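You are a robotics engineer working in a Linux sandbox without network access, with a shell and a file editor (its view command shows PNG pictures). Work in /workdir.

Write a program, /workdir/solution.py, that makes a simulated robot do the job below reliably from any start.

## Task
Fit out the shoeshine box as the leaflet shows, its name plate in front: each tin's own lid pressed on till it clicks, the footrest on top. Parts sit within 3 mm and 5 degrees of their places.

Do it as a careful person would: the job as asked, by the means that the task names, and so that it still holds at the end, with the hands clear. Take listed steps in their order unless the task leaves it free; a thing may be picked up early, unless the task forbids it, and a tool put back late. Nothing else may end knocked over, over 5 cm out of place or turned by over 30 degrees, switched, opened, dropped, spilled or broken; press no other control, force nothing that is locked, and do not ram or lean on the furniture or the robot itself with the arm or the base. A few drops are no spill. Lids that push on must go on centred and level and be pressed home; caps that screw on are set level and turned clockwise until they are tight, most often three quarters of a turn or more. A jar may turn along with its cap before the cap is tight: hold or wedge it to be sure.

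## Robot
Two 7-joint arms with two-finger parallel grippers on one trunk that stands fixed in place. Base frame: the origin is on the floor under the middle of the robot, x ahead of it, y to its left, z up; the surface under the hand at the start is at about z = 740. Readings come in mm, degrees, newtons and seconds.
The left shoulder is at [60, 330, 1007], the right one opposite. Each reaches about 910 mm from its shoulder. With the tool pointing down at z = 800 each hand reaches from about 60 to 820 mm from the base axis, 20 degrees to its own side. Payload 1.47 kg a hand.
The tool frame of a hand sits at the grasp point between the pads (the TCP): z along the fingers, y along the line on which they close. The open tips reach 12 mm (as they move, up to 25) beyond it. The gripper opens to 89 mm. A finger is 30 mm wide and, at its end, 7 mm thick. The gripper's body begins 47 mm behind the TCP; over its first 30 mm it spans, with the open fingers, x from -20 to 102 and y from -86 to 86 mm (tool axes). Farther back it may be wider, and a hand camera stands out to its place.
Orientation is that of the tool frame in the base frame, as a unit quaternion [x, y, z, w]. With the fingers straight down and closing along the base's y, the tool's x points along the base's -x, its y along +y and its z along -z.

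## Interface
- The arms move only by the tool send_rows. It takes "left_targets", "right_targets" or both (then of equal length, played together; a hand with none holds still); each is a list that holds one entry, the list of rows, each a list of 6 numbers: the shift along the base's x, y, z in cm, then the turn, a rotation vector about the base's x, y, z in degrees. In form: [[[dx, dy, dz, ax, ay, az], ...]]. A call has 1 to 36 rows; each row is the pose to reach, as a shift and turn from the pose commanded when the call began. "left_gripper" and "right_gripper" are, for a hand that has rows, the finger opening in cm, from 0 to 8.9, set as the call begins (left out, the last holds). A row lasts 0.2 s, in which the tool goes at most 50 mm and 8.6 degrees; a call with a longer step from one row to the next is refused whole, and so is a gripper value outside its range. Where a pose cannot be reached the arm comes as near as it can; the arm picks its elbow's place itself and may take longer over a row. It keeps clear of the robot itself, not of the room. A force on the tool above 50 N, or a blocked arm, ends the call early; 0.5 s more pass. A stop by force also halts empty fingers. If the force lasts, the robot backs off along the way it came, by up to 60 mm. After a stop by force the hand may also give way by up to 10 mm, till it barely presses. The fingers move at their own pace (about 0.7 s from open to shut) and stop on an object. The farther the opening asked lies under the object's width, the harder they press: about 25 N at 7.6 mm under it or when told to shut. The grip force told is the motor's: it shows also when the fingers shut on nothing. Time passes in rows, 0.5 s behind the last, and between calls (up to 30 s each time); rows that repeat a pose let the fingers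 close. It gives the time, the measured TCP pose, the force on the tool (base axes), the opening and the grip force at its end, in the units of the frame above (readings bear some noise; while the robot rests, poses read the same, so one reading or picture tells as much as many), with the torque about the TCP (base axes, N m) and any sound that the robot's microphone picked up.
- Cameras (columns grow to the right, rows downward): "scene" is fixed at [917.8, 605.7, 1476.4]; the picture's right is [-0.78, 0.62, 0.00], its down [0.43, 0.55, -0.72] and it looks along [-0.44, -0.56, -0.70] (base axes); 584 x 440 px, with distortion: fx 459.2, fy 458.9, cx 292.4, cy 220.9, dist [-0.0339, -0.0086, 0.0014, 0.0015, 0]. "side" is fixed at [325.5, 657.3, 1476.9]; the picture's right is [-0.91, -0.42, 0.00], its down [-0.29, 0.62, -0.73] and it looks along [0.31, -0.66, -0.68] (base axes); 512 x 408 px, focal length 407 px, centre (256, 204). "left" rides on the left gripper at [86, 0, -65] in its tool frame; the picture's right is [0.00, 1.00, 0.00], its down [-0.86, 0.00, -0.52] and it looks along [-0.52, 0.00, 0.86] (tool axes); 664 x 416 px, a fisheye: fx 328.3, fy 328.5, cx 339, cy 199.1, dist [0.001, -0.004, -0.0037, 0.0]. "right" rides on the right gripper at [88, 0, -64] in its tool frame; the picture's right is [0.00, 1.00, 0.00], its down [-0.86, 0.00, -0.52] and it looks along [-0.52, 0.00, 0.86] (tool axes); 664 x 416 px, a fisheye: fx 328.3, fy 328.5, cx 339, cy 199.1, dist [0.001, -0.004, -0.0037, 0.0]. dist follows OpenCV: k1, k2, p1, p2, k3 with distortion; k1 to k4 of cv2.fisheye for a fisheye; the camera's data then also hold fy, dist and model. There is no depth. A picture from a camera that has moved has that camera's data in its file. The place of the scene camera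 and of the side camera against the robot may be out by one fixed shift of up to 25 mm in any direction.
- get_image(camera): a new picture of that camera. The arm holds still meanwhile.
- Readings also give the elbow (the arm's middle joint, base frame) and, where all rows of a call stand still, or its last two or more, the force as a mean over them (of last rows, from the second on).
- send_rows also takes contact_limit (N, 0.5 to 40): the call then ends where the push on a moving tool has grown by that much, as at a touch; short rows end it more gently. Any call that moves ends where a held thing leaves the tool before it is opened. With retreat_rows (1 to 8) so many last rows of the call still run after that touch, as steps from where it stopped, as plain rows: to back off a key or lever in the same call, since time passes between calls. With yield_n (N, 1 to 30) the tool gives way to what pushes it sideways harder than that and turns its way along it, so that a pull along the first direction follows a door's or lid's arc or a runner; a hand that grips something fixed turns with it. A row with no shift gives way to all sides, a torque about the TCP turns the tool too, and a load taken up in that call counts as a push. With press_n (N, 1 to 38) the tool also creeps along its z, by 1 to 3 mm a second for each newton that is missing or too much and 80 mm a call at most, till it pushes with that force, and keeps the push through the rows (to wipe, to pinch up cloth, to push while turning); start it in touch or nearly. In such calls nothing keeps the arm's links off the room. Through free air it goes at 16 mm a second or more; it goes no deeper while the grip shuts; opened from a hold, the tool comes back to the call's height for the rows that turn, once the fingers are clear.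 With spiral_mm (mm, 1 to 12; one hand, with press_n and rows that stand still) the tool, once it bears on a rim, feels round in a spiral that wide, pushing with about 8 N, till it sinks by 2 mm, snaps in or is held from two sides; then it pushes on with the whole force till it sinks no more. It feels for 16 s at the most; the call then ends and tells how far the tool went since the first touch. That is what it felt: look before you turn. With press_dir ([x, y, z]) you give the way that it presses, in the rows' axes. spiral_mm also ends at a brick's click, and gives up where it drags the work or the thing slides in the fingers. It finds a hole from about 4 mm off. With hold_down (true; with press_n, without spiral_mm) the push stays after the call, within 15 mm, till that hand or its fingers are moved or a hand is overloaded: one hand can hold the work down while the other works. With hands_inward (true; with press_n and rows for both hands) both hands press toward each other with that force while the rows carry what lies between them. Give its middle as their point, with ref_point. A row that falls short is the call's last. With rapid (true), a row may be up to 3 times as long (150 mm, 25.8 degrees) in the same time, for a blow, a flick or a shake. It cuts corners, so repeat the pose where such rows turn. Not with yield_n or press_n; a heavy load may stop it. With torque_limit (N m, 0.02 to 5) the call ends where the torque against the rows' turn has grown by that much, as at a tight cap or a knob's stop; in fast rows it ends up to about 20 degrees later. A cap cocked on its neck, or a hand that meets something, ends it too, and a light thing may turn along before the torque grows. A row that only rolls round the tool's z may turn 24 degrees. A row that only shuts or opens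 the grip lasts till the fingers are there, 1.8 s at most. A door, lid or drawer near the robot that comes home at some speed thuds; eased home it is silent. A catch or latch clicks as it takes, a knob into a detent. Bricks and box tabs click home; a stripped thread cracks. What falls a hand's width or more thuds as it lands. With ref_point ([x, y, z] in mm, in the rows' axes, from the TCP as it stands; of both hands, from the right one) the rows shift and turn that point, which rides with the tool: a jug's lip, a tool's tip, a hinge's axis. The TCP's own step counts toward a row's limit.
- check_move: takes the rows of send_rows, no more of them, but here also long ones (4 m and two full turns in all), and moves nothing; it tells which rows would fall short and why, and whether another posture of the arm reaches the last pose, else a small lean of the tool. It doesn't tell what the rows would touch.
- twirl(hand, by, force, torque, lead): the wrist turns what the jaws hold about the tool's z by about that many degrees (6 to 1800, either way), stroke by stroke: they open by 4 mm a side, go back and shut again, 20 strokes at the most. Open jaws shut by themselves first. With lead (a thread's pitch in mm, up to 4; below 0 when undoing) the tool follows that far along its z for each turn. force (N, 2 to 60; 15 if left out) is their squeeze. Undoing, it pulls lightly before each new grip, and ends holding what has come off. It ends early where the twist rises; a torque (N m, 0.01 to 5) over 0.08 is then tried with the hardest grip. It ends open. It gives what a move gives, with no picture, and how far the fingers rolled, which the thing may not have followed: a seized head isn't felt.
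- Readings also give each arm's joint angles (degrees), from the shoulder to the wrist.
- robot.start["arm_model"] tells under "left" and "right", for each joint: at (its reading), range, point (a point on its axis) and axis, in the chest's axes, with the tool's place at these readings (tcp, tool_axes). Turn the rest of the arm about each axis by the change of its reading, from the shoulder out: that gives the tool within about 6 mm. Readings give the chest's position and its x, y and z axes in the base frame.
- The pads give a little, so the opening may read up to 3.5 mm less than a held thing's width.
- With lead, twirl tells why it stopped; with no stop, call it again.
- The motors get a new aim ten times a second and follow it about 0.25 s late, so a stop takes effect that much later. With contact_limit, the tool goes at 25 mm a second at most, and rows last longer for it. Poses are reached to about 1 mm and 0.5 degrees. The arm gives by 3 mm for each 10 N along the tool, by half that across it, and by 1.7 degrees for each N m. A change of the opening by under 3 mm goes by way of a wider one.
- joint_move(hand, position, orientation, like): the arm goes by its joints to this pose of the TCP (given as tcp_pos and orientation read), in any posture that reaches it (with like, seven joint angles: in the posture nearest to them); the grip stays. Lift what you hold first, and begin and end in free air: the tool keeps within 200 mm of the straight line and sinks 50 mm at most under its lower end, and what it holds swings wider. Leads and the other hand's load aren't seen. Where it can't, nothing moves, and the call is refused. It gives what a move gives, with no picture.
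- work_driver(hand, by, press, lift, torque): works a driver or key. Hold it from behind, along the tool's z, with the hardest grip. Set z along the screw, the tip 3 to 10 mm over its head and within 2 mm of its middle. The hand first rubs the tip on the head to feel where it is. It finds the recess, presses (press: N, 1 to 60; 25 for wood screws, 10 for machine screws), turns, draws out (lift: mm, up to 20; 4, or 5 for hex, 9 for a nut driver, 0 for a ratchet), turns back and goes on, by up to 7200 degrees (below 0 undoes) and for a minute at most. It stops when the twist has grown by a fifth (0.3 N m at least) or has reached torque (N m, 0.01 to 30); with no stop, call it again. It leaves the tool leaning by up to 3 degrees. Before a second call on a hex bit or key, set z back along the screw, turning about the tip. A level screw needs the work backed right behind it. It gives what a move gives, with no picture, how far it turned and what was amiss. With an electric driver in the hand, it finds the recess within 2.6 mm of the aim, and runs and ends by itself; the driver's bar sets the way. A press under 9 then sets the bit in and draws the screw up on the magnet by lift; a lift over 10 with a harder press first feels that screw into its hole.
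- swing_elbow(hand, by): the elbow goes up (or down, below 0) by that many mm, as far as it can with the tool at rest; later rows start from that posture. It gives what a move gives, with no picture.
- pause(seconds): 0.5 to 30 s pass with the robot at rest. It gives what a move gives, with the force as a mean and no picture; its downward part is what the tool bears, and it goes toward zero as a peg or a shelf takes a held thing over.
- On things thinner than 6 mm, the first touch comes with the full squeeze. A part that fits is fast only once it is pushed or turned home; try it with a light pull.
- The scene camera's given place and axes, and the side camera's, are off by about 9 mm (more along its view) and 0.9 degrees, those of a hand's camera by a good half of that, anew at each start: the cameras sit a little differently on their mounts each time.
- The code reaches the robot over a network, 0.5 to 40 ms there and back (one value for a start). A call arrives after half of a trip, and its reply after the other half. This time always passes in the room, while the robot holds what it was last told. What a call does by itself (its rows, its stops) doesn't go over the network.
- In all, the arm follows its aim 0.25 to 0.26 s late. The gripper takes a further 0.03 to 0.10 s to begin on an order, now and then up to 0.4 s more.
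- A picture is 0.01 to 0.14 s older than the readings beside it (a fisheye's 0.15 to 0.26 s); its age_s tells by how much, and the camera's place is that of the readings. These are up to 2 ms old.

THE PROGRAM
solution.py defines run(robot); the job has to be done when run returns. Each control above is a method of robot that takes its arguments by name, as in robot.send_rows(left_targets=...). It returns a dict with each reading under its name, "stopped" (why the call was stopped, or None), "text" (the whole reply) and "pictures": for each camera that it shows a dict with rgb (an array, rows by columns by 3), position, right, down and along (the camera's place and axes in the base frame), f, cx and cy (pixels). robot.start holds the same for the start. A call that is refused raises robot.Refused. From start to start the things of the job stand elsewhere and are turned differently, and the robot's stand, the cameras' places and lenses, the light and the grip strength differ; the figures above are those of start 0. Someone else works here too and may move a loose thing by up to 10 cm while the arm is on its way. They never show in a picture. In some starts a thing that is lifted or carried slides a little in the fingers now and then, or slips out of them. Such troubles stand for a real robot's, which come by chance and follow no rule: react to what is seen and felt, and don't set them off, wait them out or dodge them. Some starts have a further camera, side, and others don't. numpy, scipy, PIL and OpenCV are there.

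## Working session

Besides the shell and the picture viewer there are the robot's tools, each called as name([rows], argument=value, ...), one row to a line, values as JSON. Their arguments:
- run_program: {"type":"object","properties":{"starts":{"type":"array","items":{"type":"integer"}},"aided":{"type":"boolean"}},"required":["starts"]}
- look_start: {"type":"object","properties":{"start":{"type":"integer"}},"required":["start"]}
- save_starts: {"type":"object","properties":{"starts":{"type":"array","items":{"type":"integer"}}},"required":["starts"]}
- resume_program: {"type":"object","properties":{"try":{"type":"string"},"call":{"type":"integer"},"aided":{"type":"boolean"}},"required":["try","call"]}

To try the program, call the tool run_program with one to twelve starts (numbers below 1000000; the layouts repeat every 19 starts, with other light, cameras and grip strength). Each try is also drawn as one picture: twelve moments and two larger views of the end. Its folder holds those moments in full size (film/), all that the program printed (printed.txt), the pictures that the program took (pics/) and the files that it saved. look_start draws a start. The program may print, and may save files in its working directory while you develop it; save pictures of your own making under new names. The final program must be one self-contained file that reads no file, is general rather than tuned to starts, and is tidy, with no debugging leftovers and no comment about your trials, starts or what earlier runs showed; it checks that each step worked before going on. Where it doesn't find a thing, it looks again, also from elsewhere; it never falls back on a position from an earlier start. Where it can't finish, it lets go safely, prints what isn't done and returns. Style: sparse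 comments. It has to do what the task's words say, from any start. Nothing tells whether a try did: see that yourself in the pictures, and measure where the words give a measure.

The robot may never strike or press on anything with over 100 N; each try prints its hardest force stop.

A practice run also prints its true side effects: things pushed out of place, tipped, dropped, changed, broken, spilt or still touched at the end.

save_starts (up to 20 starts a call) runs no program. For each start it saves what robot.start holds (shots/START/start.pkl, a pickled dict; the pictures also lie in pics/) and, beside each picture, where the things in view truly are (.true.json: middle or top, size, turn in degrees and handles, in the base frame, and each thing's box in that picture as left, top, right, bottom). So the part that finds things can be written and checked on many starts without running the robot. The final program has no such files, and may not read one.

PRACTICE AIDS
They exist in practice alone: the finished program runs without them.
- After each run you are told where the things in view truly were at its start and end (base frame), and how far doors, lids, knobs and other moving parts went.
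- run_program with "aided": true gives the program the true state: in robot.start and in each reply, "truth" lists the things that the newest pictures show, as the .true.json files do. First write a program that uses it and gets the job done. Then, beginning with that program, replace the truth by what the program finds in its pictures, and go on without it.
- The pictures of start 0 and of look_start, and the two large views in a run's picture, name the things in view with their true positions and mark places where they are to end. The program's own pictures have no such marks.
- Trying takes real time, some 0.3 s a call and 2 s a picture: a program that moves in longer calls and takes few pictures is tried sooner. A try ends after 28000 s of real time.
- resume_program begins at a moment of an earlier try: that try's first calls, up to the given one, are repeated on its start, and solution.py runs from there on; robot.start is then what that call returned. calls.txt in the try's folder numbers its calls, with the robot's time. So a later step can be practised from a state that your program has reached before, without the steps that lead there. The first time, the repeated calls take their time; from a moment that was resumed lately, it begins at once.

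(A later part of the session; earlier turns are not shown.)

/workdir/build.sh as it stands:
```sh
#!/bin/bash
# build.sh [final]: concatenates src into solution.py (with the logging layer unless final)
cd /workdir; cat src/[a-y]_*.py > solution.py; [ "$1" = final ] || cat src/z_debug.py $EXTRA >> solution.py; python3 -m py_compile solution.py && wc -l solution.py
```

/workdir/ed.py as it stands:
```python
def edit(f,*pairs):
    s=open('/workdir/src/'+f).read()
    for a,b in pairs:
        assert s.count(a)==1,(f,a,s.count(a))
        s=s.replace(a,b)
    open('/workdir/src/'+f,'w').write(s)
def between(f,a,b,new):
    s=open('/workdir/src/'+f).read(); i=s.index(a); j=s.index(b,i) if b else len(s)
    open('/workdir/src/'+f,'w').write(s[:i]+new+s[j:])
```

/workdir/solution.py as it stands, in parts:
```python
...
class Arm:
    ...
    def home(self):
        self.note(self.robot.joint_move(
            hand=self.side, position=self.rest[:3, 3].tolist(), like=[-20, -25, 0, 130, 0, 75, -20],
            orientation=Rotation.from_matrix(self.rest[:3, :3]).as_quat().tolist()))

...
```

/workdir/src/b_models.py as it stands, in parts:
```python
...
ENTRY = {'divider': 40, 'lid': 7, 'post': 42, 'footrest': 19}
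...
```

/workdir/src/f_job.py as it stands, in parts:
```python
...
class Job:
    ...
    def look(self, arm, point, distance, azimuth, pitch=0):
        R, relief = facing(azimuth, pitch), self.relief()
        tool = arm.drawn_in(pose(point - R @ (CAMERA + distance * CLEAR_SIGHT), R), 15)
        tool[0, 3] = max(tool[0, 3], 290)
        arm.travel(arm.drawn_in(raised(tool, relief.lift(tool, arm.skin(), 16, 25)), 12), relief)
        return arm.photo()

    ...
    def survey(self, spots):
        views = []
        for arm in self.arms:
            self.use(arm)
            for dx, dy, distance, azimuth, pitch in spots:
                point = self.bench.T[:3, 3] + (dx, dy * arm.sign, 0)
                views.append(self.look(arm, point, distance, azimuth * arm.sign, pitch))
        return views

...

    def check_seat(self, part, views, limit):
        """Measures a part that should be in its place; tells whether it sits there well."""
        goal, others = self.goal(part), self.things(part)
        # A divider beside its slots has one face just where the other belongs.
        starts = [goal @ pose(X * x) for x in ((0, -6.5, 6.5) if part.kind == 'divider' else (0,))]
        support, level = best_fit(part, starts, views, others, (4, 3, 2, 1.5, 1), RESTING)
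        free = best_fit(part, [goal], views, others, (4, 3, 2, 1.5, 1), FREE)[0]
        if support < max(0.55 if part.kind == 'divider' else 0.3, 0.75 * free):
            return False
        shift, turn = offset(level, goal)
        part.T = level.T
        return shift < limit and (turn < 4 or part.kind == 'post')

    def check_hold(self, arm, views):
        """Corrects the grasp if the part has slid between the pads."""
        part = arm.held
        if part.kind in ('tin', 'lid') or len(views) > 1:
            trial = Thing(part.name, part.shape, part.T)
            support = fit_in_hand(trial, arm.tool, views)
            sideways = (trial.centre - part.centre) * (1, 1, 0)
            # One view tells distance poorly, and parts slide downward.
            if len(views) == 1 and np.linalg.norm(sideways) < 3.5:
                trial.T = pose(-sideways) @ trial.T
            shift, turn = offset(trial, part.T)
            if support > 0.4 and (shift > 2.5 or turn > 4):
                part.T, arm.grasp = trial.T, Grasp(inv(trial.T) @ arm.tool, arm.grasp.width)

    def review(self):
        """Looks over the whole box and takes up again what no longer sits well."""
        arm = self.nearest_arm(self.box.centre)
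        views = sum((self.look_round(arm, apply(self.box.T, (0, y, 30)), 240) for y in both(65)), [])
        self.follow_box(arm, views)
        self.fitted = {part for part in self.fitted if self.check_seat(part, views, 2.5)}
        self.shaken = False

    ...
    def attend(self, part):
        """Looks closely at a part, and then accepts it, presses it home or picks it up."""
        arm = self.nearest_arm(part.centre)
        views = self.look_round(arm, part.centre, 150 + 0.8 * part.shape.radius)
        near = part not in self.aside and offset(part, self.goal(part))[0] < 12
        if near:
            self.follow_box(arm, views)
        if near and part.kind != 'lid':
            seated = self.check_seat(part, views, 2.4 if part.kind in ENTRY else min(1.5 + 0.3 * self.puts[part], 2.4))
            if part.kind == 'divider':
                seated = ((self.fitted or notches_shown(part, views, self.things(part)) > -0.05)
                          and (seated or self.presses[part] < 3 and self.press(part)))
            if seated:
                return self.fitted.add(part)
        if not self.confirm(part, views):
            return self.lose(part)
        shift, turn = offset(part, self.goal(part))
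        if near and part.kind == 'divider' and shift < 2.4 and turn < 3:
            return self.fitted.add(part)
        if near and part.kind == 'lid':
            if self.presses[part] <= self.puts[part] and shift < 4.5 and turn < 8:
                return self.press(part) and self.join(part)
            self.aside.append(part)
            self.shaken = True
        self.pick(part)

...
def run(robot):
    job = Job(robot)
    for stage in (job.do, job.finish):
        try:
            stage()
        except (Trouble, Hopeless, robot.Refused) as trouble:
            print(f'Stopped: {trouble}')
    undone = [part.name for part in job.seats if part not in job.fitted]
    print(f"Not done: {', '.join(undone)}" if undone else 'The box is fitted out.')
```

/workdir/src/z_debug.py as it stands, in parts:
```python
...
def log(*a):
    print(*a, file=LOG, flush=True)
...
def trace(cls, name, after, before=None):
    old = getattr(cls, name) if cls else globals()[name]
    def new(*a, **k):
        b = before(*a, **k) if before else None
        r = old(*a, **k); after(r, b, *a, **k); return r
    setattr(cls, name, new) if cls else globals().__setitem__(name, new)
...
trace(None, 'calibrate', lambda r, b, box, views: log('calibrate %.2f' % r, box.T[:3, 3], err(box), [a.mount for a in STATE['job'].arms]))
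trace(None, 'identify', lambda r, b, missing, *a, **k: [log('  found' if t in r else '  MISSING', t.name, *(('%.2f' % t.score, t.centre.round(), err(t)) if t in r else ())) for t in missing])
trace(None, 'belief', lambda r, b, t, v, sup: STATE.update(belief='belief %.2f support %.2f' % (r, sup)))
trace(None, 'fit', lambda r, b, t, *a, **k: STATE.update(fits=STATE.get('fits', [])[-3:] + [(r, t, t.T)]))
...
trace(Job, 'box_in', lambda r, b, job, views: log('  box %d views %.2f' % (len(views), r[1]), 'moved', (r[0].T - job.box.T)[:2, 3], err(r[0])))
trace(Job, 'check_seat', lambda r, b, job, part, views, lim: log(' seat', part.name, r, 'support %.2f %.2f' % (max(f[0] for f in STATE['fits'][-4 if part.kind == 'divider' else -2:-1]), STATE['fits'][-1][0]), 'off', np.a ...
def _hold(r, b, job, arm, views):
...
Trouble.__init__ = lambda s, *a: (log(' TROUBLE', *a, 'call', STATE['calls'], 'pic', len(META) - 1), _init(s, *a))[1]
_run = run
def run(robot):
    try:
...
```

```bash
cd /workdir && cat > /tmp/e1.py <<'EOF'
from ed import *
edit('f_job.py',
("""            if len(views) == 1 and np.linalg.norm(sideways) < 3.5:
""", """            doubt = 4 if len(views) == 1 else 2.5
            if len(views) == 1 and np.linalg.norm(sideways) < doubt:
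"""),
("(shift > 2.5 or turn > 4):", "(shift > doubt or turn > 1.6 * doubt):"),
("""    def check_seat(self, part, views, limit):
""", """    def check_seat(self, part, views, leeway=0.0):
"""),
("""        return shift < limit and (turn < 4 or part.kind == 'post')
""", """        limit = 2.4 if part.kind in ENTRY else min(1.7 + 0.15 * self.puts[part], 2.4)
        return shift < min(limit + leeway, 2.5) and (turn < 4 or part.kind == 'post')
"""),
("self.check_seat(part, views, 2.5)}", "self.check_seat(part, views, 0.5)}"),
("self.check_seat(part, views, 2.4 if part.kind in ENTRY else min(1.5 + 0.3 * self.puts[part], 2.4))", "self.check_seat(part, views)"),
)
edit('z_debug.py', ("job, part, views, lim: log(' seat'", "job, part, views, lim=0: log(' seat'"))
EOF
PYTHONPATH=. python3 /tmp/e1.py; sed -n 330,590p src/c_view.py
```

```text
            drawn = (a ^ b) | (a & b & (edges[:, 12] > 0))
            i = np.nonzero(drawn)[0]
            u, v, _, seen = view.locate(*seen_from(edges[:, :3], drawn))
            du, dv = view.pixels(*seen_from(edges[:, :3] + edges[:, 3:6], drawn))
            du, dv = du - u, dv - v
            h, w = view.rgb.shape[:2]
            at = np.clip(v + 0.5, 0, h - 1).astype(int) * w + np.clip(u + 0.5, 0, w - 1).astype(int)
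            c, s = view.edge_grain()
            agree = (c[at] * (dv * dv - du * du) - 2 * s[at] * du * dv) / (du * du + dv * dv + 1e-3)
            outline[near] += trust * np.bincount(i, agree * seen, len(near)) / np.maximum(drawn.sum(1), 1)
    return colour / (sight + 0.5), outline / (sight + 0.5), sight


class Relief:
    """The height of the highest surface over each spot of the table."""
    STEP, LOW, SIZE = 1.0, np.array([0, -950]), (1250, 1900)

    def __init__(self, things):
        self.height = np.full(self.SIZE, TABLE_Z, np.float32)
        self.grown = {}
        for thing in things:
            if thing.tops[0] != thing.T.tobytes():
                thing.tops = thing.T.tobytes(), *self._tops(thing)
            window, tops = thing.tops[1:]
            self.height[window] = np.maximum(self.height[window], tops)

    def _tops(self, thing):
        cells = (apply(thing.T, thing.shape.corners)[:, :2] - self.LOW) / self.STEP
        low, high = (np.clip(v.astype(int), 0, self.SIZE) for v in (cells.min(0), cells.max(0) + 2))
        window = np.s_[low[0]:high[0], low[1]:high[1]]
        spots = np.mgrid[window].reshape(2, -1).T * self.STEP + self.LOW
        depth = np.concatenate([cast([thing], np.c_[batch, np.full(len(batch), 1500)], np.tile(-Z, (len(batch), 1)))[0]
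                                for batch in np.array_split(spots, len(spots) // 50000 + 1)])
        return window, (1500 - depth).reshape(high - low).astype(np.float32)

    def under(self, points, margin=0):
        """Height below the points, with all things grown sideways by the margin (or shrunk)."""
        if margin not in self.grown:
            shape = cv2.MORPH_ELLIPSE if margin < 10 else cv2.MORPH_RECT
            disc = cv2.getStructuringElement(shape, (2 * abs(margin) + 1,) * 2)
            self.grown[margin] = (cv2.dilate if margin > 0 else cv2.erode)(self.height, disc)
        i, j = (np.clip((points[..., k] - self.LOW[k]) / self.STEP + 0.5, 0, self.SIZE[k] - 1).astype(int) for k in (0, 1))
        return self.grown[margin][i, j]

    def sunk(self, poses, points, margin):
        """How far below the surface each pose puts the deepest of its points."""
        flat, points = poses.reshape(-1, 4, 4).astype(np.float32), points.astype(np.float32)
        batches = (placed(batch, points) for batch in np.array_split(flat, len(flat) * len(points) // 50000 + 1))
        return np.concatenate([(self.under(p, margin) - p[..., 2]).max(1) for p in batches]).reshape(poses.shape[:-2])

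    def lift(self, poses, points, margin, headroom):
        """How far each pose must rise for its points to clear everything."""
        return np.maximum(self.sunk(poses, points, margin) + headroom, 0)

    def rested(self, shape, poses):
        """The poses, raised or lowered till the shape touches what is below it."""
        return pose(np.outer(self.sunk(poses, shape.surface[::len(shape.surface) // 220 + 1], -2), Z)) @ poses

    def settled(self, shape, T):
        """The pose, tilted and lowered till the shape's middle is as low as it can get."""
        for limit in (0.12, 0.06, 0.02):
            points, middle = apply(T, np.r_[shape.corners, shape.surface]), apply(T, shape.centre)
            gap = points[:, 2] - self.under(points, -1)
            near = (gap > -7) & (gap < 4 + 2 * limit * shape.radius)
            if not near.any():
                break
            levers = np.c_[np.ones(near.sum()), points[near, :2] - middle[:2]]
            lift, a, b = linprog([1, 0, 0], -levers, gap[near], bounds=[(-12, 30), both(limit), both(limit)]).x
            T = nudged(T, np.array([0, 0, lift, np.degrees(b), -np.degrees(a), 0]), middle)
        return T


def search(shape, lies, views, relief, region, seeds, count=3):
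    """The likeliest poses of a shape within the region, by trial and selection; without lies, in any turn."""
    tried = [np.zeros((0, 4, 4))]
    for view in views:
        everywhere = np.arange(len(view.cells))
        for material in np.unique(shape.faces[:, 7]).astype(int):
            faces = shape.faces[shape.faces[:, 7] == material]
            fresh = (view.gain(material, everywhere) > 1) & (view.depth > 60) & (view.depth < 520)
            fresh = cv2.erode(fresh.astype(np.uint8).reshape(view.rgb[::2, ::2].shape[:2]), np.ones((2, 2)))
            at = np.flatnonzero(fresh)
            spots = view.eye + view.grid[at] * view.depth[at, None]
            inside = region(spots)
            if not inside.any():
                continue
            n = int(seeds / len(views) * (0.2 + faces[:, 6].sum() / shape.faces[:, 6].sum()))
            k = CHANCE.choice(np.flatnonzero(inside), n)
            R = Rotation.from_quat(CHANCE.normal(size=(n, 4))).as_matrix()
            if lies:
                usual = rot(np.outer(CHANCE.random(n) * 360, Z)) @ CHANCE.choice(lies, n)
                R[np.arange(n) % 4 > 0] = usual[np.arange(n) % 4 > 0]
            face = np.einsum('nij,nj->ni', R, faces[CHANCE.integers(len(faces), size=n), :3])
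            rise = face[:, 2] - (R[:, 2] @ shape.corners.T).min(1)
            rays = view.grid[at[k]]
            tried.append(pose(spots[k] - rays * (rise / np.maximum(-rays[:, 2], 0.3))[:, None] - face, R))
    poses, kept = np.concatenate(tried), []
    for stage, (size, detail) in enumerate(((1, 0.3), (0.7, 0.3), (0.5, 0.5), (0.35, 0.5), (0.25, 0.5), (0.15, 1), (0.1, 1), (0, 1))):
        poses = relief.rested(shape, poses)
        centres = placed(poses, shape.centre[None])[:, 0]
        poses, centres = poses[region(centres)], centres[region(centres)]
        if not len(poses):
            return []
        colour, outline, _ = rate(shape, poses, views, detail)
        order, kept = np.argsort(-colour - 4 * outline), []
        marks = np.c_[centres, poses[:, :3, 2] * (0 if lies else 30)]
        while len(order) and len(kept) < (max(count + 2, int(40 * size)) if size else count):
            kept.append(order[0])
            order = order[np.linalg.norm(marks[order] - marks[order[0]], axis=1) > 12]
        n = 70 if size else 1
        stride = CHANCE.normal(size=(len(kept), n, 6)) * size * CHANCE.random((len(kept), n, 1)) * 2
        stride[:, 0] = 0
        stride[..., 3:5] *= CHANCE.random((len(kept), n, 1)) < (0.4 if lies else 1)
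        R = Rotation.from_rotvec(stride[..., 3:].reshape(-1, 3) * (0.25, 0.25, min(0.6, 16 / shape.radius))).as_matrix()
        about = np.repeat(centres[kept], n, 0)
        poses = pose(about + 9 * stride[..., :3].reshape(-1, 3) - np.einsum('nij,nj->ni', R, about), R) @ np.repeat(poses[kept], n, 0)
    return list(poses)


def find_box(views, known, near=None):
    """The rough place of the box, near a pose or anywhere on the board."""
    for view in views:
        view.set_backdrop(known)
    best, scans = near, [((12, 12, 1.5), (17, 17, 3))]
    if near is None:
        best = pose((600, 0, BOARD_Z))
        scans = [((200, 300, 30), (21, 31, 5)), ((20, 20, 10), (9, 9, 9)), ((5, 5, 2.5), (7, 7, 5))]
    for span, count in scans:
        x, y, yaw = np.reshape(np.meshgrid(*map(np.linspace, np.negative(span), span, count)), (3, -1))
        poses = best @ pose(np.c_[x, y, 0 * x], rot(np.outer(yaw, Z)))
        colour, outline, sight = rate(BOX, poses, views, 0.5 if near is None else 1)
        best = poses[np.argmax((colour + 4 * outline) * (sight + 0.5))]
    return best


def calibrate(box, views):
    """Finds how each hand camera sits on its mount, and the box with it."""
    mounts = list({id(v.mount): v.mount for v in views}.values())
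    shifts = np.mgrid[-18:19:2, -18:19:2, -15:16:5].reshape(3, -1).T
    rows, misses = [], []
    for view in views:
        view.set_backdrop([])
        edges = view.edges_in_sight(box, [])[0]
        if len(edges) < 150:
            continue
        axes, R = np.linalg.svd([box.centre - view.eye])[2][::-1].T, view.T[:3, :3]
        best = shifts[rate(BOX, pose(shifts @ axes.T) @ box.T, [view], 0.5, edges)[1].argmax()]
        row = np.zeros((3, 2 + 6 * len(mounts)))
        k = 2 + 6 * [id(m) for m in mounts].index(id(view.mount))
        row[:, :2] = np.eye(3, 2)
        row[:, k:k + 6] = -np.c_[R, np.radians(np.cross(R.T, box.centre - view.eye)).T]
        rows.append(axes.T @ row * [[1], [1], [0.4]])
        misses.append(best * (1, 1, 0.4))
    if len(rows) < 3:
        return 0.0
    rows, misses = np.concatenate(rows), np.concatenate(misses)
    prior, change = np.diag(1.5 / np.r_[10, 10, np.tile(MOUNT_SPREAD, len(mounts))] ** 2), np.zeros(rows.shape[1])
    for scale in (20, 10, 5, 3, 2, 2):
        w = 1 / (1 + ((misses - rows @ change) / scale) ** 2)
        change = np.linalg.solve(rows.T @ (rows * w[:, None]) + prior, rows.T @ (w * misses))
    box.T = pose((*change[:2], 0)) @ box.T
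    for k, mount in enumerate(mounts):
        mount += change[2 + 6 * k:8 + 6 * k]
    for view in views:
        view.place()
    return fit(box, views, [], (4, 3, 2, 1.5, 1, 1), RESTING, mounts=mounts)


def jiggled(thing, views, slack, axes, about):
    """The pose near a thing's own that the views bear out best, by trial and selection."""
    steps = np.zeros((1, 6))
    for size in (1, 0.7, 0.5, 0.4, 0.3, 0.2):
        steps = np.r_[steps, CHANCE.choice(steps, 400) + CHANCE.normal(size=(400, 6)) * size]
        shift, R = (steps * slack)[:, :3] @ axes.T, rot((steps * slack)[:, 3:] @ axes.T)
        poses = pose(about + shift - R @ about, R) @ thing.T
        colour, outline, _ = rate(thing.shape, poses, views, 0.6)
        best = np.argsort(0.01 * np.linalg.norm(steps, axis=1) - outline - 0.1 * colour)[:15]
        steps = steps[best]
    return poses[best[0]]


def slid(thing, views):
    """A long thing's pose, shifted lengthwise to where its ends show best."""
    shape, axis = thing.shape, np.ptp(thing.shape.corners, axis=0).argmax()
    poses = thing.T @ pose(np.outer(np.arange(-30, 31), np.eye(3)[axis]))
    colour, outline, _ = rate(shape, poses, views)
    ends = rate(shape, poses, views, edges=shape.edges[abs(shape.edges[:, 3 + axis]) < 0.5])[1]
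    return poses[np.argmax(outline + 0.1 * colour + 0.4 * ends)]


def measure_closely(thing, views, others):
    """Measures a thing, and tries whether it leans on something or lies further along."""
    results = [(measure(thing, views, others), thing.T)]
    if results[0][0] < 0.48:
        size = np.ptp(thing.shape.corners, axis=0)
        slack = np.r_[3, 3, 3, np.degrees(10 / np.sqrt(size @ size - size ** 2))]
        thing.T = jiggled(thing, views, slack, thing.T[:3, :3], thing.centre)
        results.append((0.8 * fit(thing, views, others, (2, 1.5, 1)), thing.T))
    if thing.shape.radius > 60:
        thing.T = max(results, key=lambda result: result[0])[1]
        thing.T = slid(thing, views)
        results.append((0.98 * measure(thing, views, others), thing.T))
    support, thing.T = max(results, key=lambda result: result[0])
    return support


def fit_in_hand(part, tool, views):
    """Finds how a held part has slid or swung between the pads."""
    for view in views:
        view.set_backdrop([])
    part.T = jiggled(part, views, np.array([2, 0, 3, 0, 6, 0]), tool[:3, :3], apply(tool, Z * 12))
    return fit(part, views, [], (2, 1.5, 1), IN_HAND, tool[:3, :3])


def belief(thing, views, support):
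    """One figure for how surely the thing is where it is thought to be; above 1 it is there."""
    colour, outline, sight = (v[0] for v in rate(thing.shape, thing.T[None], views))
    return 0.25 * min(colour, 2.5) + 1.5 * outline + support * min(1, 0.4 + sight) + thing.shape.radius / 700 - 0.1


def overlap(a, b):
    """Whether two things reach well into each other; a tin may fill the hollow of a lid."""
    for u, v in ((a, b), (b, a)):
        if u.name in SHAPES and (u.kind, v.kind) != ('tin', 'lid'):
            points, depth = u.shape.faces[:, :3] - 3 * u.shape.faces[:, 3:6], 0.5
            if (u.kind, v.kind) == ('lid', 'tin'):
                points, depth = u.shape.surface, 2.5
            if (v.shape.material_at(apply(inv(v.T) @ u.T, points), -depth) >= 0).mean() > 0.06:
                return True
    return False


def identify(missing, views, known, region, hints, bar=1.0):
    """Places as many of the missing things as the views show, the surest first; returns those."""
    found, leads, many = [], {}, len(missing) > 3
    while len(found) < len(missing):
        for view in views:
            view.set_backdrop(known + found)
        relief = Relief(known + found)
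        for name in {t.name for t in missing if t not in found and not leads.get(t.name)}:
            leads[name] = []
            poses = hints(name)
            for lies, seeds in [(LIES[name.split()[-1]], 3500 if many else 12000)] + [(None, 20000)] * (not many):
                poses += search(SHAPES[name], lies, views, relief, region, seeds)
            for T in poses:
                lead = Thing(name, SHAPES[name], T)
                leads[name].append((belief(lead, views, measure(lead, views, known + found)), lead))
        count = len(found)
        for score, lead in sorted(sum(leads.values(), []), key=lambda pair: -pair[0]):
            waiting = [t for t in missing if t.name == lead.name and t not in found]
            if score > bar and waiting and tell_ends(lead, views, known + found):
                score = 0.1 + belief(lead, views, measure(lead, views, known + found))
            if score > bar and waiting and not any(overlap(lead, t) for t in known + found):
                waiting[0].T, waiting[0].score = lead.T, score
                found.append(waiting[0])
        if len(found) == count:
            break
        leads = {}
    return found
```

```bash
cd /workdir && cat src/a_geo.py src/b_models.py
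```

```text
"""Fits out the shoeshine box as its leaflet shows.

Lengths are in mm, angles in degrees; a pose is a 4x4 matrix in the base frame.
"""
import itertools
from collections import Counter

import cv2
import numpy as np
from scipy.ndimage import gaussian_filter
from scipy.optimize import linprog
from scipy.spatial import KDTree
from scipy.spatial.transform import Rotation

X, Y, Z = np.eye(3)
TABLE_Z, BOARD_Z = 740.0, 749.0


class Hopeless(Exception):
    """The job cannot go on."""


class Trouble(Exception):
    """A move went wrong, and can be tried again."""


class Dropped(Trouble):
    def __init__(self, part):
        super().__init__(f'the {part.name} slipped out of the fingers')
        self.part = part


# ---------------------------------------------------------------- poses

def rot(*vector):
    return Rotation.from_rotvec(np.squeeze(vector), degrees=True).as_matrix()


def turn_of(R):
    return Rotation.from_matrix(R[..., :3, :3]).as_rotvec(degrees=True)


def pose(p=(0, 0, 0), R=np.eye(3)):
    p, R = np.asarray(p, float), np.asarray(R, float)
    T = np.zeros(np.broadcast_shapes(p.shape[:-1], R.shape[:-2]) + (4, 4))
    T[..., :3, :3], T[..., :3, 3], T[..., 3, 3] = R, p, 1
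    return T


def spin(*vector):
    return pose(R=rot(*vector))


def inv(T):
    return np.linalg.inv(T)


def apply(T, points):
    points = np.asarray(points, float)
    return points @ T[:3, :3].T + T[:3, 3]


def placed(poses, points):
    return points @ poses[..., :3, :3].swapaxes(-1, -2) + poses[..., None, :3, 3]


def raised(T, height):
    return pose(Z * height) @ T


def backed(tool, distance):
    return tool @ pose(-Z * distance)


def nudged(T, step, about):
    """T shifted by step[:3] and turned by step[3:] about a point."""
    R = rot(step[3:])
    return pose(about + step[:3] - R @ about, R) @ T


def unit(v):
    return v / np.maximum(np.linalg.norm(v, axis=-1, keepdims=True), 1e-9)


def angle(a, b):
    return np.degrees(np.arccos(np.clip(np.sum(unit(a) * unit(b), -1), -1, 1)))


def heading(v):
    return np.degrees(np.arctan2(v[..., 1], v[..., 0]))


def wrap(a, middle=0):
    return middle + (a - middle + 180) % 360 - 180


# ---------------------------------------------------------------- shapes

# Each material's colour in shade, in plain light and in glare, and how far its hue strays.
COLOURS = {
    'mat': ((60, 68, 51), (101, 117, 87), (134, 154, 111), 0.024),
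    'board': ((85, 67, 43), (150, 120, 78), (183, 147, 94), 0.020),
    'wood': ((46, 23, 8), (116, 74, 48), (155, 116, 92), 0.055),
    'cream': ((64, 49, 29), (135, 111, 72), (240, 218, 163), 0.030),
    'beech': ((86, 59, 29), (157, 118, 73), (208, 176, 134), 0.033),
    'bristle': ((40, 35, 22), (90, 78, 52), (165, 145, 100), 0.040),
    'black': ((22, 19, 16), (48, 45, 41), (150, 146, 131), 0.045),
    'tan': ((110, 52, 18), (153, 80, 33), (185, 135, 105), 0.040),
    'oxblood': ((50, 16, 16), (82, 33, 32), (125, 95, 88), 0.045),
    'steel': ((60, 50, 38), (110, 94, 72), (200, 192, 170), 0.080),
    'white': ((100, 90, 74), (170, 162, 142), (270, 263, 236), 0.028),
    'blue': ((22, 42, 72), (46, 85, 130), (130, 150, 170), 0.065),
    'tan lid': ((95, 45, 10), (185, 105, 42), (245, 215, 185), 0.055),
    'oxblood lid': ((70, 18, 16), (145, 48, 42), (240, 205, 190), 0.075),
}
MATERIALS = ('unknown', *COLOURS)


def loft(rings, materials):
    """A body through rings of corners, bottom first; a material for each end and band."""
    if isinstance(materials, str):
        materials = [materials] * (len(rings) + 1)
    return np.array(rings, float), [MATERIALS.index(m) for m in materials]


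def block(x, y, z, material, corner=0):
    x, y = sorted(x), sorted(y)
    outline = []
    for k, (i, j) in enumerate(((1, 1), (0, 1), (0, 0), (1, 0))):
        for a in np.radians(90 * k + np.linspace(0, 90, 5 if corner else 1)):
            outline.append((x[i] + corner * (np.cos(a) + 1 - 2 * i),
                            y[j] + corner * (np.sin(a) + 1 - 2 * j)))
    return loft([[(*p, h) for p in outline] for h in z], material)


def lathe(profile, materials, y=0, sides=28):
    a = np.arange(sides) * 2 * np.pi / sides
    return loft([np.c_[r * np.cos(a), y + r * np.sin(a), np.full(sides, z)] for r, z in profile], materials)


def moved(T, body):
    return apply(T, body[0]), body[1]


def both(half):
    return -half, half


class Shape:
    """Convex solids for ray casting, with points sampled along edges and over faces."""

    def __init__(self, bodies, spacing=3.0, marks=(), hollow=(0, 0)):
        self.solids, edges, faces = [], [], []
        for rings, materials in bodies:
            self._add(rings, materials, spacing, edges, faces)
        self.corners = np.concatenate([rings.reshape(-1, 3) for rings, _ in bodies])
        self.centre = (self.corners.min(0) + self.corners.max(0)) / 2
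        self.radius = np.linalg.norm(self.corners - self.centre, axis=1).max()
        if not spacing:
            return
        edges, faces = np.array(edges), np.array(faces)
        point, _, n1, n2 = edges[:, :12].reshape(-1, 4, 3).transpose(1, 0, 2)
        seam = np.zeros(len(edges), bool)
        for n, m in ((n1, n2), (n2, n1)):
            probe = point + 0.3 * unit(n - m * np.sum(n * m, 1)[:, None]) - 0.1 * m
            seam |= (self.material_at(probe) == edges[:, 13]) & (np.sum(n * m, 1) < 0.5)
        edges = edges[~seam]
        for y, r, z in marks:
            a = np.arange(0, 2 * np.pi, min(spacing / r, 0.4))
            edges = np.r_[edges, [[r * np.cos(t), y + r * np.sin(t), z, -np.sin(t), np.cos(t), 0,
                                   *Z, *Z, 1, 0] for t in a]]
        self.edges = edges
        self.faces = faces[self.material_at(faces[:, :3] + 0.3 * faces[:, 3:6]) < 0]
        self.surface = np.r_[edges[:, :3], self.faces[::len(self.faces) // 400 + 1, :3]]
        within = np.linalg.norm(self.surface[:, :2], axis=1) < hollow[0]
        self.surface[within, 2] = np.maximum(self.surface[within, 2], hollow[1])

    def _add(self, rings, materials, spacing, edges, faces):
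        ahead = np.roll(rings, -1, 1)
        up = unit(np.cross(rings[0, 1] - rings[0, 0], rings[0, 2] - rings[0, 1]))
        sides = unit(np.cross(ahead[1:] - rings[:-1], rings[1:] - ahead[:-1]))
        normals = np.concatenate([[sides[0] * 0 - up], sides, [sides[0] * 0 + up]])
        for b, side in enumerate(sides):
            low, high = rings[b], rings[b + 1]
            if (high[0] - low[0]) @ up > 0.01:
                n, at = np.r_[side, [-up, up]], np.r_[low, [low[0], high[0]]]
                middle = (low + high).mean(0) / 2
                self.solids.append((n, np.sum(n * at, 1), middle,
                                    np.linalg.norm(np.r_[low, high] - middle, axis=1).max(),
                                    np.array([materials[b + 1]] * len(side) + [materials[b], materials[b + 2]])))
        if not spacing:
            return

        def spots(length, gap):
            n = max(1, round(length / gap))
            return (np.arange(n) + 0.5) / n

        def edge(a, b, n1, n2, m1, m2):
            length = np.linalg.norm(b - a)
            sharp = m1 != m2 or n1 @ n2 < 0.75
            edges.extend([*(a + t * (b - a)), *unit(b - a), *n1, *n2, sharp, m1]
                         for t in spots(length, spacing) if length > 1.2)

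        def face(a, b, c, d, normal, material):
            area = np.linalg.norm(np.cross(d - a, c - b)) / 2
            s = spots(max(np.linalg.norm(b - a), np.linalg.norm(d - c)), spacing * 1.5)
            t = spots(np.linalg.norm(c + d - a - b) / 2, spacing * 1.5)
            for i, j in itertools.product(s, t):
                width = (1 - j) * np.linalg.norm(b - a) + j * np.linalg.norm(d - c)
                share = 2 * width / (np.linalg.norm(b - a) + np.linalg.norm(d - c)) / len(s) / len(t)
                faces.append([*((1 - j) * (a + i * (b - a)) + j * (c + i * (d - c))), *normal,
                              area * share, material])

        for k in range(rings.shape[1]):
            for b in range(len(rings)):
                edge(rings[b, k], ahead[b, k], normals[b, k], normals[b + 1, k], *materials[b:b + 2])
            for b in range(1, len(rings)):
                edge(rings[b - 1, k], rings[b, k], normals[b, k - 1], normals[b, k], materials[b], materials[b])
                face(rings[b - 1, k], ahead[b - 1, k], rings[b, k], ahead[b, k], normals[b, k], materials[b])
            for b in (0, -1):
                middle = rings[b].mean(0)
                face(rings[b, k], ahead[b, k], middle, middle, normals[b, k], materials[b])

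    def material_at(self, points, margin=0.0):
        found = np.full(len(points), -1)
        for normals, offsets, _, _, materials in self.solids:
            found[(points @ normals.T < offsets + margin).all(1)] = materials[0]
        return found


class Thing:
    def __init__(self, name, shape, T=None):
        self.name, self.shape, self.T = name, shape, T
        self.kind, self.tops = name.split()[-1], (None,)

    @property
    def centre(self):
        return apply(self.T, self.shape.centre)


def cast(things, origin, rays, margin=0.0):
    """Distance along unit rays to the first solid that they meet, and its material."""
    origin = np.broadcast_to(origin, rays.shape)
    depth, material = np.full(len(rays), np.inf), np.zeros(len(rays), int)

    def passing(o, d, middle, radius):
        to = middle - o
        along = np.einsum('ij,ij->i', to, d)
        return np.flatnonzero((np.einsum('ij,ij->i', to, to) - along ** 2 < (radius + 2 * margin) ** 2)
                              & (along > -radius))

    for thing in things:
        near = passing(origin, rays, thing.centre, thing.shape.radius)
        o, d = apply(inv(thing.T), origin[near]), rays[near] @ thing.T[:3, :3]
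        for normals, offsets, middle, radius, materials in thing.shape.solids if len(near) else ():
            i = passing(o, d, middle, radius)
            slope = normals @ d[i].T + 1e-12
            t = ((offsets + margin)[:, None] - normals @ o[i].T) / slope
            enters = np.where(slope < 0, t, -np.inf)
            first, last = enters.max(0), np.where(slope > 0, t, np.inf).min(0)
            hit = (first < last) & (first > 0) & (first < depth[near[i]])
            depth[near[i[hit]]], material[near[i[hit]]] = first[hit], materials[enters[:, hit].argmax(0)]
    return depth, material


# ---------------------------------------------------------------- the things of the job

FLOOR, SOCKET_Y, POST_LENGTH, LID_SEAT = 8.0, 147.7, 135.0, 13.0
RAILS = [(135, 0), (115, 335), (115, -335)]
CELLS = {'black': (-43, 90), 'tan': (-43, 0), 'oxblood': (-43, -90)}


def box_shape():
    bodies = [block(both(83), both(132), (0, FLOOR), 'wood')]
    for s in (-1, 1):
        bodies += [block((83 * s, 92 * s), both(141), (0, 50), 'wood'),
                   block(both(83), (132 * s, 141 * s), (0, 50), 'wood'),
                   block(both(29), (154.4 * s, 161 * s), (0, 50), 'wood')]
        for t in (-1, 1):
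            bodies += [block((20.75 * t, 29 * t), (141 * s, 154.4 * s), (0, 50), 'wood'),
                       block((3.7 * t, 8.7 * t), (127 * s, 132 * s), (FLOOR, 44.5), 'wood')]
            bodies += [block((78 * s, 83 * s), (y + 3.7 * t, y + 8.7 * t), (FLOOR, 44.5), 'wood') for y in both(45)]
    return Shape(bodies, 4.0)


def divider_shape(half, notches, mouth):
    cuts = [-half] + [y + d for y in notches for d in both(3.5)] + [half]
    return Shape([block(both(3), both(half), sorted((20, 40 - mouth)), 'cream')]
                 + [block(both(3), cuts[i:i + 2], sorted((20, mouth)), 'cream') for i in range(0, len(cuts), 2)])


def tin_shapes(colour):
    """A tin, its lid, and the two as one."""
    def lid(z, *below):
        paint = colour if colour == 'black' else f'{colour} lid'
        return Shape([*below, lathe([(25.4, z), (25.6, z + 10)], paint)], marks=[(0, r, z + 10) for r in (20.9, 22.2)],
                     hollow=(0, 0) if below else (25, 6.8))

    foot, paints = [(21.5, 0), (24.1, 3.5), (24.1, 12.2)], ['steel', 'steel', colour, 'steel']
    return {f'{colour} tin': Shape([lathe(foot + [(22.6, 20), (21.8, 20.3)], paints + ['steel', colour])]),
            f'{colour} lid': lid(0), f'closed {colour} tin': lid(LID_SEAT, lathe(foot, paints))}


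def bench_shape():
    bodies = [block((-450, 400), both(580), (-39, -9), 'mat'),
              block((-175, 365), both(450), (-9, 0), 'board'),
              moved(pose((169, 0, 0), rot(0, 30, 0)), block((0, 4), both(207), (0, 306), 'unknown')),
              block((167, 330), both(207), (0, 3), 'unknown')]
    for (x, y), gap, half in zip(RAILS + [(30, 225), (30, -225)], (3.7, 3.7, 3.7, 7, 7), (90, 50, 50, 20, 20)):
        bodies += [block((x + s * gap, x + s * (gap + 8)), (y - half, y + half), (0, 12), 'black') for s in (-1, 1)]
    return Shape(bodies, 0)


BOX, BENCH = box_shape(), bench_shape()
# Where a divider's notches lie along it, and at which edge they open.
NOTCHES = {'long divider': (both(45), 40), 'short divider': ([0], 0)}
SHAPES = {
    'long divider': divider_shape(131.2, *NOTCHES['long divider']),
    'short divider': divider_shape(82.2, *NOTCHES['short divider']),
    **tin_shapes('black'), **tin_shapes('tan'), **tin_shapes('oxblood'),
    'brush': Shape([block(both(14.3), both(30), (0, 18.5), 'bristle', 6),
                    block(both(16.6), both(32.6), (18.5, 41), 'beech', 8)]),
    'bottle': Shape([lathe([(17, 0), (17, 12.3), (17, 52), (17, 62), (11, 70.7), (13, 70.7), (13, 92)],
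                           ['white', 'white', 'blue', 'white', 'white', 'blue', 'blue', 'blue'])]),
    'dauber': Shape([lathe([(14, 0), (16.4, 2.8), (16.4, 15), (17.8, 15), (17.8, 26), (9.8, 32), (9.5, 41),
                            (12.8, 47.2), (13, 63.3), (9.2, 69.5)], ['black'] * 3 + ['beech'] * 8)]),
    'post': Shape([block(both(20), both(6), (0, POST_LENGTH), 'wood'),
                   lathe([(4.35, POST_LENGTH), (4.35, 149), (2.5, 154)], 'cream', sides=12)]),
    'footrest': Shape([block(both(20.8), both(167), (0, 14), 'wood', 10), block(both(16), both(120), (14, 16), 'black')],
                      marks=[(y, 5.25, 14) for y in both(SOCKET_Y)]),
}


UPRIGHT, UPSIDE_DOWN, ON_X, ON_Y = np.eye(3), rot(180, 0, 0), rot(0, 90, 0), rot(90, 0, 0)
# The ways in which each kind of part can lie; it is set aside in the first.
LIES = {
    'divider': [ON_X, UPRIGHT],
    'tin': [UPRIGHT, UPRIGHT, UPRIGHT, UPSIDE_DOWN, ON_Y],
    'lid': [UPRIGHT, UPRIGHT, UPSIDE_DOWN],
    'brush': [UPRIGHT, UPRIGHT, UPSIDE_DOWN, ON_X],
    'bottle': [UPRIGHT, ON_Y],
    'dauber': [UPRIGHT, rot(97, 0, 0)],
    'post': [ON_Y, ON_Y, UPRIGHT, ON_X],
    'footrest': [UPRIGHT, UPRIGHT, UPSIDE_DOWN, ON_X],
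}
MIDDLES = {'divider': 20, 'tin': 10, 'lid': 5, 'post': POST_LENGTH / 2, 'footrest': 7}
ROUND = ('tin', 'lid', 'bottle', 'dauber')

# The leaflet's steps: each part with its place in the box, whose name plate faces along -x.
STEPS = [
    [('long divider', pose((0, 0, FLOOR)))],
    [('short divider', pose((0, y, FLOOR), rot(0, 0, 90))) for y in both(45)],
    [(f'{colour} tin', pose((*cell, FLOOR))) for colour, cell in CELLS.items()],
    [(f'{colour} lid', pose((*cell, FLOOR + LID_SEAT))) for colour, cell in CELLS.items()],
    [('brush', pose((43, -90, FLOOR))), ('dauber', pose((43, 90, FLOOR))), ('bottle', pose((43, 0, FLOOR)))],
    [('post', pose((0, y, FLOOR))) for y in both(SOCKET_Y)],
    [('footrest', pose((0, 0, FLOOR + POST_LENGTH)))],
]
# How far above its seat a part meets what it has to fit into.
ENTRY = {'divider': 40, 'lid': 7, 'post': 42, 'footrest': 19}


def twins(kind):
    """The turns that leave a part looking the same."""
    return pose(R=rot(np.outer(np.arange(0, 360, 15 if kind in ROUND else 180), Z)))


# ---------------------------------------------------------------- the gripper and its grasps

def tip_of(width):
    """How far the finger tips reach beyond the TCP."""
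    return np.sqrt(55 ** 2 - (width / 2 - 9) ** 2) - 30


HAND = [(both(20), both(53), (-80, -47)), (both(38), both(53), (-135, -80)), ((-55, -35), both(30), (-125, -85)),
        ((35, 107), both(15), (-125, -72)), (both(45), both(45), (-290, -135))]
FINGER = [(both(15), (0, 7), (-45, 0)), (both(9), (7, 13), (-45, -10)),
          (both(15), (4, 30), (-58, -45)), (both(15), (4, 47), (-85, -58))]


def finger_bodies(width):
    return [block(x, side * (np.array(y) + width / 2), np.array(z) + tip_of(width), 'unknown')
            for x, y, z in FINGER for side in (-1, 1)]


def skin(blocks, gap):
    points = []
    for spans in blocks:
        grid = np.stack(np.meshgrid(*[np.linspace(a, b, int(np.ceil((b - a) / gap)) + 1) for a, b in spans]), -1)
        points.append(grid[np.any(grid[..., None] == np.array(spans), axis=(-1, -2))])
    return np.concatenate(points)


HAND_SKIN, FINGER_SKIN = skin(HAND, 28), np.r_[skin(FINGER[:2], 7.5), skin(FINGER[2:], 11)]


def finger_skin(width):
    points = FINGER_SKIN + (0, width / 2, tip_of(width))
    return np.r_[points, points * (1, -1, 1)]


class Grasp:
    """The tool's pose in the frame of a part, and the part's width there."""

    def __init__(self, T, width, cost=0.0):
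        self.T, self.width, self.cost = T, width, cost


def pinches(width, closing, side, deepest, tilts=(0,), cost=0.0):
    """Grasps that come from a side, each tilted about the closing axis, whose tips get as far as a deepest point."""
    grasps = []
    for point, tilt, y in itertools.product(deepest, sorted({*tilts, *np.negative(tilts)}), (closing, -closing)):
        z = rot(y * tilt) @ -side
        x = np.cross(y, z)
        tip = point + 15 * x * np.clip(2 * x @ side, -1, 1)
        tip = tip + side * (15 * abs(x @ side) - (tip - point) @ side)
        grasps.append(Grasp(pose(tip - z * tip_of(width), np.c_[x, y, z]), width, cost + (tilt / 70) ** 2))
    return grasps


def grasp_table():
    few, some, many = (0, 15), (0, 15, 30, 45), (0, 15, 30, 45, 60)

    def divider(on_top, on_face):
        return (pinches(6, X, Z, [(0, y, 24) for y in on_top], (0, 12, 24, 36, 48))
                + pinches(6, X, -Z, [(0, y, 16) for y in on_top], (0, 30), 1)
                + pinches(40, Z, X, [(-2, y, 20) for y in on_face], cost=1))

    tin = (pinches(48, Y, Z, [(0, 0, 6)], many) + pinches(48, Y, -Z, [(0, 0, 16)], some, 0.5)
           + pinches(48, Y, X, [(-10, 0, 8)], some, 1))
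    lid = (pinches(51.4, Y, Z, [(0, 0, 2)], some) + pinches(51.4, Y, -Z, [(0, 0, 8)], some, 0.5)
           + pinches(51.4, Y, Z, [(0, 0, 4)], cost=1.5) + pinches(51.4, Y, X, [(-10, 0, 5)], some, 1))
    table = {
        'long divider': divider((0, 18, 72), (0, 72)),
        'short divider': divider((0, 30, 48), (30, 55)),
        'brush': (pinches(34, X, Z, [(0, 0, 24)], many) + pinches(66, Y, Z, [(0, 0, 24)], many, 0.5)
                  + pinches(34, X, -Z, [(0, 0, 37)], some, 1) + pinches(66, Y, X, [(-8, 0, 30)], some, 1)
                  + pinches(34, X, Y, [(0, 10, 30)], some, 1)),
        'bottle': (pinches(26, Y, Z, [(0, 0, 75)], many) + pinches(34, Y, Z, [(0, 0, 47)], many, 0.3)
                   + pinches(34, Y, X, [(-10, 0, 30), (-10, 0, 50)], some, 0.6)
                   + pinches(26, Y, X, [(-9, 0, 82)], cost=1) + pinches(34, Y, -Z, [(0, 0, 20)], some, 1)),
        'dauber': (pinches(26, Y, Z, [(0, 0, 48)], many) + pinches(26, Y, X, [(-9, 0, 55)], some, 0.6)
                   + pinches(36, Y, X, [(-10, 0, 20)], some, 1) + pinches(36, Y, -Z, [(0, 0, 27)], some, 1)),
        'post': (pinches(40, X, Y, [(0, -4.5, z) for z in (75, 95)], many) + pinches(40, X, Y, [(0, -4.5, 115)], many, 0.5)
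                 + pinches(40, X, Y, [(0, -4.5, z) for z in (25, 50)], (0, 30), 0.5)
                 + pinches(40, X, Y, [(0, -2, z) for z in (50, 95)], (0, 30), 2)
                 + pinches(12, Y, X, [(0, 0, z) for z in (75, 105)], many, 0.3)
                 + pinches(40, X, Z, [(0, 0, 115)], some, 0.2) + pinches(12, Y, Z, [(0, 0, 115)], some, 0.2)
                 + pinches(40, X, -Z, [(0, 0, 20)], some, 1)),
        'footrest': (pinches(42, X, Z, [(0, 0, 2)], some) + pinches(42, X, Z, [(0, 0, 6)], cost=0.5)
                     + pinches(42, X, Z, [(0, 35, 2)], some, 1) + pinches(42, X, Z, [(0, 35, 6)], cost=1.5)
                     + pinches(42, X, Z, [(0, 75, 2), (0, 75, 6)], cost=3)
                     + pinches(42, X, -Z, [(0, 0, 13), (0, 35, 13)], few, 1)
                     + pinches(16, Z, X, [(0, 0, 8), (0, 35, 8)], few, 1)),
    }
    for colour in CELLS:
        table.update({f'{colour} tin': tin, f'{colour} lid': lid,
                      f'closed {colour} tin': [Grasp(raised(g.T, LID_SEAT), g.width, g.cost) for g in lid]})
    body = Shape([block(*spans, 'unknown') for spans in HAND], 0)
    return {name: [g for g in grasps if body.material_at(apply(inv(g.T), SHAPES[name].edges[::3, :3]), 6).max() < 0]
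            for name, grasps in table.items()}


GRASPS = grasp_table()
```

```bash
cd /workdir && cat > /tmp/e1.py <<'EOF'
from ed import *
edit('a_geo.py', ("from collections import Counter\n", "from collections import Counter\nfrom contextlib import suppress\n"))
edit('c_view.py', ("waiting[0].T, waiting[0].score = lead.T, score", "waiting[0].T = lead.T"))
edit('f_job.py',
("""                views.append(self.look(arm, point, distance, azimuth * arm.sign, pitch))
""", """                with suppress(Trouble):
                    views.append(self.look(arm, point, distance, azimuth * arm.sign, pitch))
"""),
("""        for arm in self.arms:
            arm.home()
""", """        for arm in self.arms:
            with suppress(self.robot.Refused):
                arm.home()
"""),
("""        except (Trouble, Hopeless, robot.Refused) as trouble:
            print(f'Stopped""", """        except Exception as trouble:
            print(f'Stopped"""),
)
edit('z_debug.py',
("'%.2f' % t.score,", "'%.2f' % SCORES.get(t.T.tobytes(), -1),"),
("trace(None, 'belief', lambda r, b, t, v, sup: STATE.update(belief='belief %.2f support %.2f' % (r, sup)))",
 "SCORES = {}\ntrace(None, 'belief', lambda r, b, t, v, sup: (SCORES.update({t.T.tobytes(): r}), STATE.update(belief='belief %.2f support %.2f' % (r, sup))))"),
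("_run = run\n", """def _guard(name):
    old = getattr(Job, name)
    def new(job):
        try: old(job)
        except Exception: log(traceback.format_exc()); raise
    setattr(Job, name, new)
_guard('do'); _guard('finish')
_run = run
"""))
EOF
PYTHONPATH=. python3 /tmp/e1.py; ./build.sh final; awk 'length > 120 {print FILENAME": "FNR": "length": "$0}' src/[a-y]_*.py; python3 - <<'EOF'
import ast,re
s=open('/workdir/solution.py').read(); t=ast.parse(s)
names=set()
for n in ast.walk(t):
    if isinstance(n,(ast.FunctionDef,ast.ClassDef)): names.add(n.name)
    if isinstance(n,ast.Name) and isinstance(n.ctx,ast.Store): names.add(n.id)
    if isinstance(n,ast.Attribute) and isinstance(n.ctx,ast.Store): names.add(n.attr)
    if isinstance(n,ast.arg): names.add(n.arg)
print([n for n in names if len(re.findall(r'\b'+re.escape(n)+r'\b',s))<2])
for f in ast.walk(t):
    if isinstance(f,ast.FunctionDef):
        st={n.id for n in ast.walk(f) if isinstance(n,ast.Name) and isinstance(n.ctx,ast.Store)}|{a.arg for a in f.args.args}
        ld={n.id for n in ast.walk(f) if isinstance(n,ast.Name) and isinstance(n.ctx,ast.Load)}
        u=st-ld-{'_','self'}
        if u: print(f.name,u)
EOF
cat exp/drops.py exp/drops2.py
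```

```text
2023 solution.py
src/b_models.py: 65: 121:     'footrest': Shape([block(both(20.8), both(167), (0, 14), 'wood', 10), block(both(16), both(120), (14, 16), 'black')],
src/b_models.py: 180: 123:         'post': (pinches(40, X, Y, [(0, -4.5, z) for z in (75, 95)], many) + pinches(40, X, Y, [(0, -4.5, 115)], many, 0.5)
src/c_view.py: 239: 126:                         [(x, 0, -inward * Z) for x in (-1, 0, 1)] + [(3 * s, d, s * X) for s in (-1, 1) for d in (4, 9, 14)]])
src/c_view.py: 242: 121:     points, normals, along = apply(divider.T, samples[:, :3]), samples[:, 3:] @ divider.T[:3, :3].T, 8 * divider.T[:3, 1]
src/c_view.py: 248: 128:         gap = np.minimum(*(np.linalg.norm(at - side, axis=1) / (np.linalg.norm(side, axis=1) + 30) for side in (before, after)))
src/c_view.py: 371: 123:         i, j = (np.clip((points[..., k] - self.LOW[k]) / self.STEP + 0.5, 0, self.SIZE[k] - 1).astype(int) for k in (0, 1))
src/c_view.py: 427: 134:     for stage, (size, detail) in enumerate(((1, 0.3), (0.7, 0.3), (0.5, 0.5), (0.35, 0.5), (0.25, 0.5), (0.15, 1), (0.1, 1), (0, 1))):
src/c_view.py: 445: 134:         poses = pose(about + 9 * stride[..., :3].reshape(-1, 3) - np.einsum('nij,nj->ni', R, about), R) @ np.repeat(poses[kept], n, 0)
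src/d_arm.py: 61: 127:             able &= (np.linalg.norm((tools - T)[..., :3, 3], axis=-1) > 12) | (abs(tools - T)[..., :3, :3].max((-1, -2)) > 0.2)
src/e_plan.py: 55: 124:     tips = chance.choice(points, len(y)) + chance.uniform(-2, 2, y.shape) + 15 * R[..., 0] * np.clip(3 * R[:, 2:, 0], -1, 1)
['run']
search {'stage'}
calibrate {'mount'}

# ======== practice only: lets each part fall once, to exercise the recovery
DROPPED, GIVEN, RNG = set(), set(), np.random.default_rng()
KINDS = globals().get('KINDS') or LIES
_travel = Arm.travel
def travel(arm, end, relief, **options):
    part = arm.held
    if part and part not in DROPPED and part.kind in KINDS and np.linalg.norm((end - arm.tool)[:3, 3]) > 60:
        DROPPED.add(part)
        poses = [arm.tool]
        for T in arm.route(arm.tool, end, relief) + [end]: poses += arm.line(poses[-1], T, 30)
        k = max(1, int(len(poses) * (RNG.uniform(0.05, 0.4) if RNG.random() < 0.65 else RNG.uniform(0.4, 0.95))))
        arm.go(poses[1:k + 1], 45); arm.held = None
        log(' STAGED', part.name, part.centre.round(), 'box', STATE['job'].box.T[:2, 3].round())
        arm.send(poses[k:k + 3], **arm.opening(arm.width + 14))
        raise Dropped(part)
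    return _travel(arm, end, relief, **options)
Arm.travel = travel
_adv = Job.advance
def advance(job):
    before = Counter(job.moves)
    try:
        r = _adv(job); job.fitted |= GIVEN; return r
    except Hopeless as h:
        part = next(iter(job.moves - before)); log(' HOPELESS', h, 'pic', len(META) - 1, 'call', STATE['calls'])
        if part is None or len(GIVEN) > 4: raise
        for arm in job.arms:
            if arm.held: arm.feel(raised(arm.tool, TABLE_Z - arm.tool[2, 3])); arm.let_go(6)
        GIVEN.add(part); job.fitted.add(part); job.aside = [t for t in job.aside if t is not part]
        if part.T is None: part.T = pose((100, 900, 0))
        return True
Job.advance = advance

# ======== practice only: lets each part fall once, to exercise the recovery
DROPPED, GIVEN, RNG = set(), set(), np.random.default_rng()
KINDS = globals().get('KINDS') or LIES
_travel = Arm.travel
def travel(arm, end, relief, **options):
    part = arm.held
    if part and part not in DROPPED and part.kind in KINDS and np.linalg.norm((end - arm.tool)[:3, 3]) > 60:
        DROPPED.add(part)
        poses = [arm.tool]
        for T in arm.route(arm.tool, end, relief) + [end]: poses += arm.line(poses[-1], T, 30)
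        off = np.r_[RNG.uniform(12, 40) * unit(RNG.normal(size=2)), 0]
        if part.name == 'long divider': off = np.array([RNG.uniform(100, 112), RNG.uniform(-20, 20), 0]) if RNG.random() < 0.6 else off
        _travel(arm, arm.drawn_in(raised(pose(off) @ end, 15), 4), relief, **options); arm.held = None
        poses, k = [pose(unit(RNG.normal(size=3) * (1, 1, 0)) * 12) @ arm.tool], 0
        log(' STAGED', part.name, part.centre.round(), 'box', STATE['job'].box.T[:2, 3].round())
        arm.send(poses[k:k + 3], **arm.opening(arm.width + 14))
        raise Dropped(part)
    return _travel(arm, end, relief, **options)
Arm.travel = travel
_adv = Job.advance
def advance(job):
    before = Counter(job.moves)
    try:
        r = _adv(job); job.fitted |= GIVEN; return r
    except Hopeless as h:
        part = next(iter(job.moves - before)); log(' HOPELESS', h, 'pic', len(META) - 1, 'call', STATE['calls'])
        if part is None or len(GIVEN) > 4: raise
        for arm in job.arms:
            if arm.held: arm.feel(raised(arm.tool, TABLE_Z - arm.tool[2, 3])); arm.let_go(6)
        GIVEN.add(part); job.fitted.add(part); job.aside = [t for t in job.aside if t is not part]
        if part.T is None: part.T = pose((100, 900, 0))
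        return True
Job.advance = advance
```

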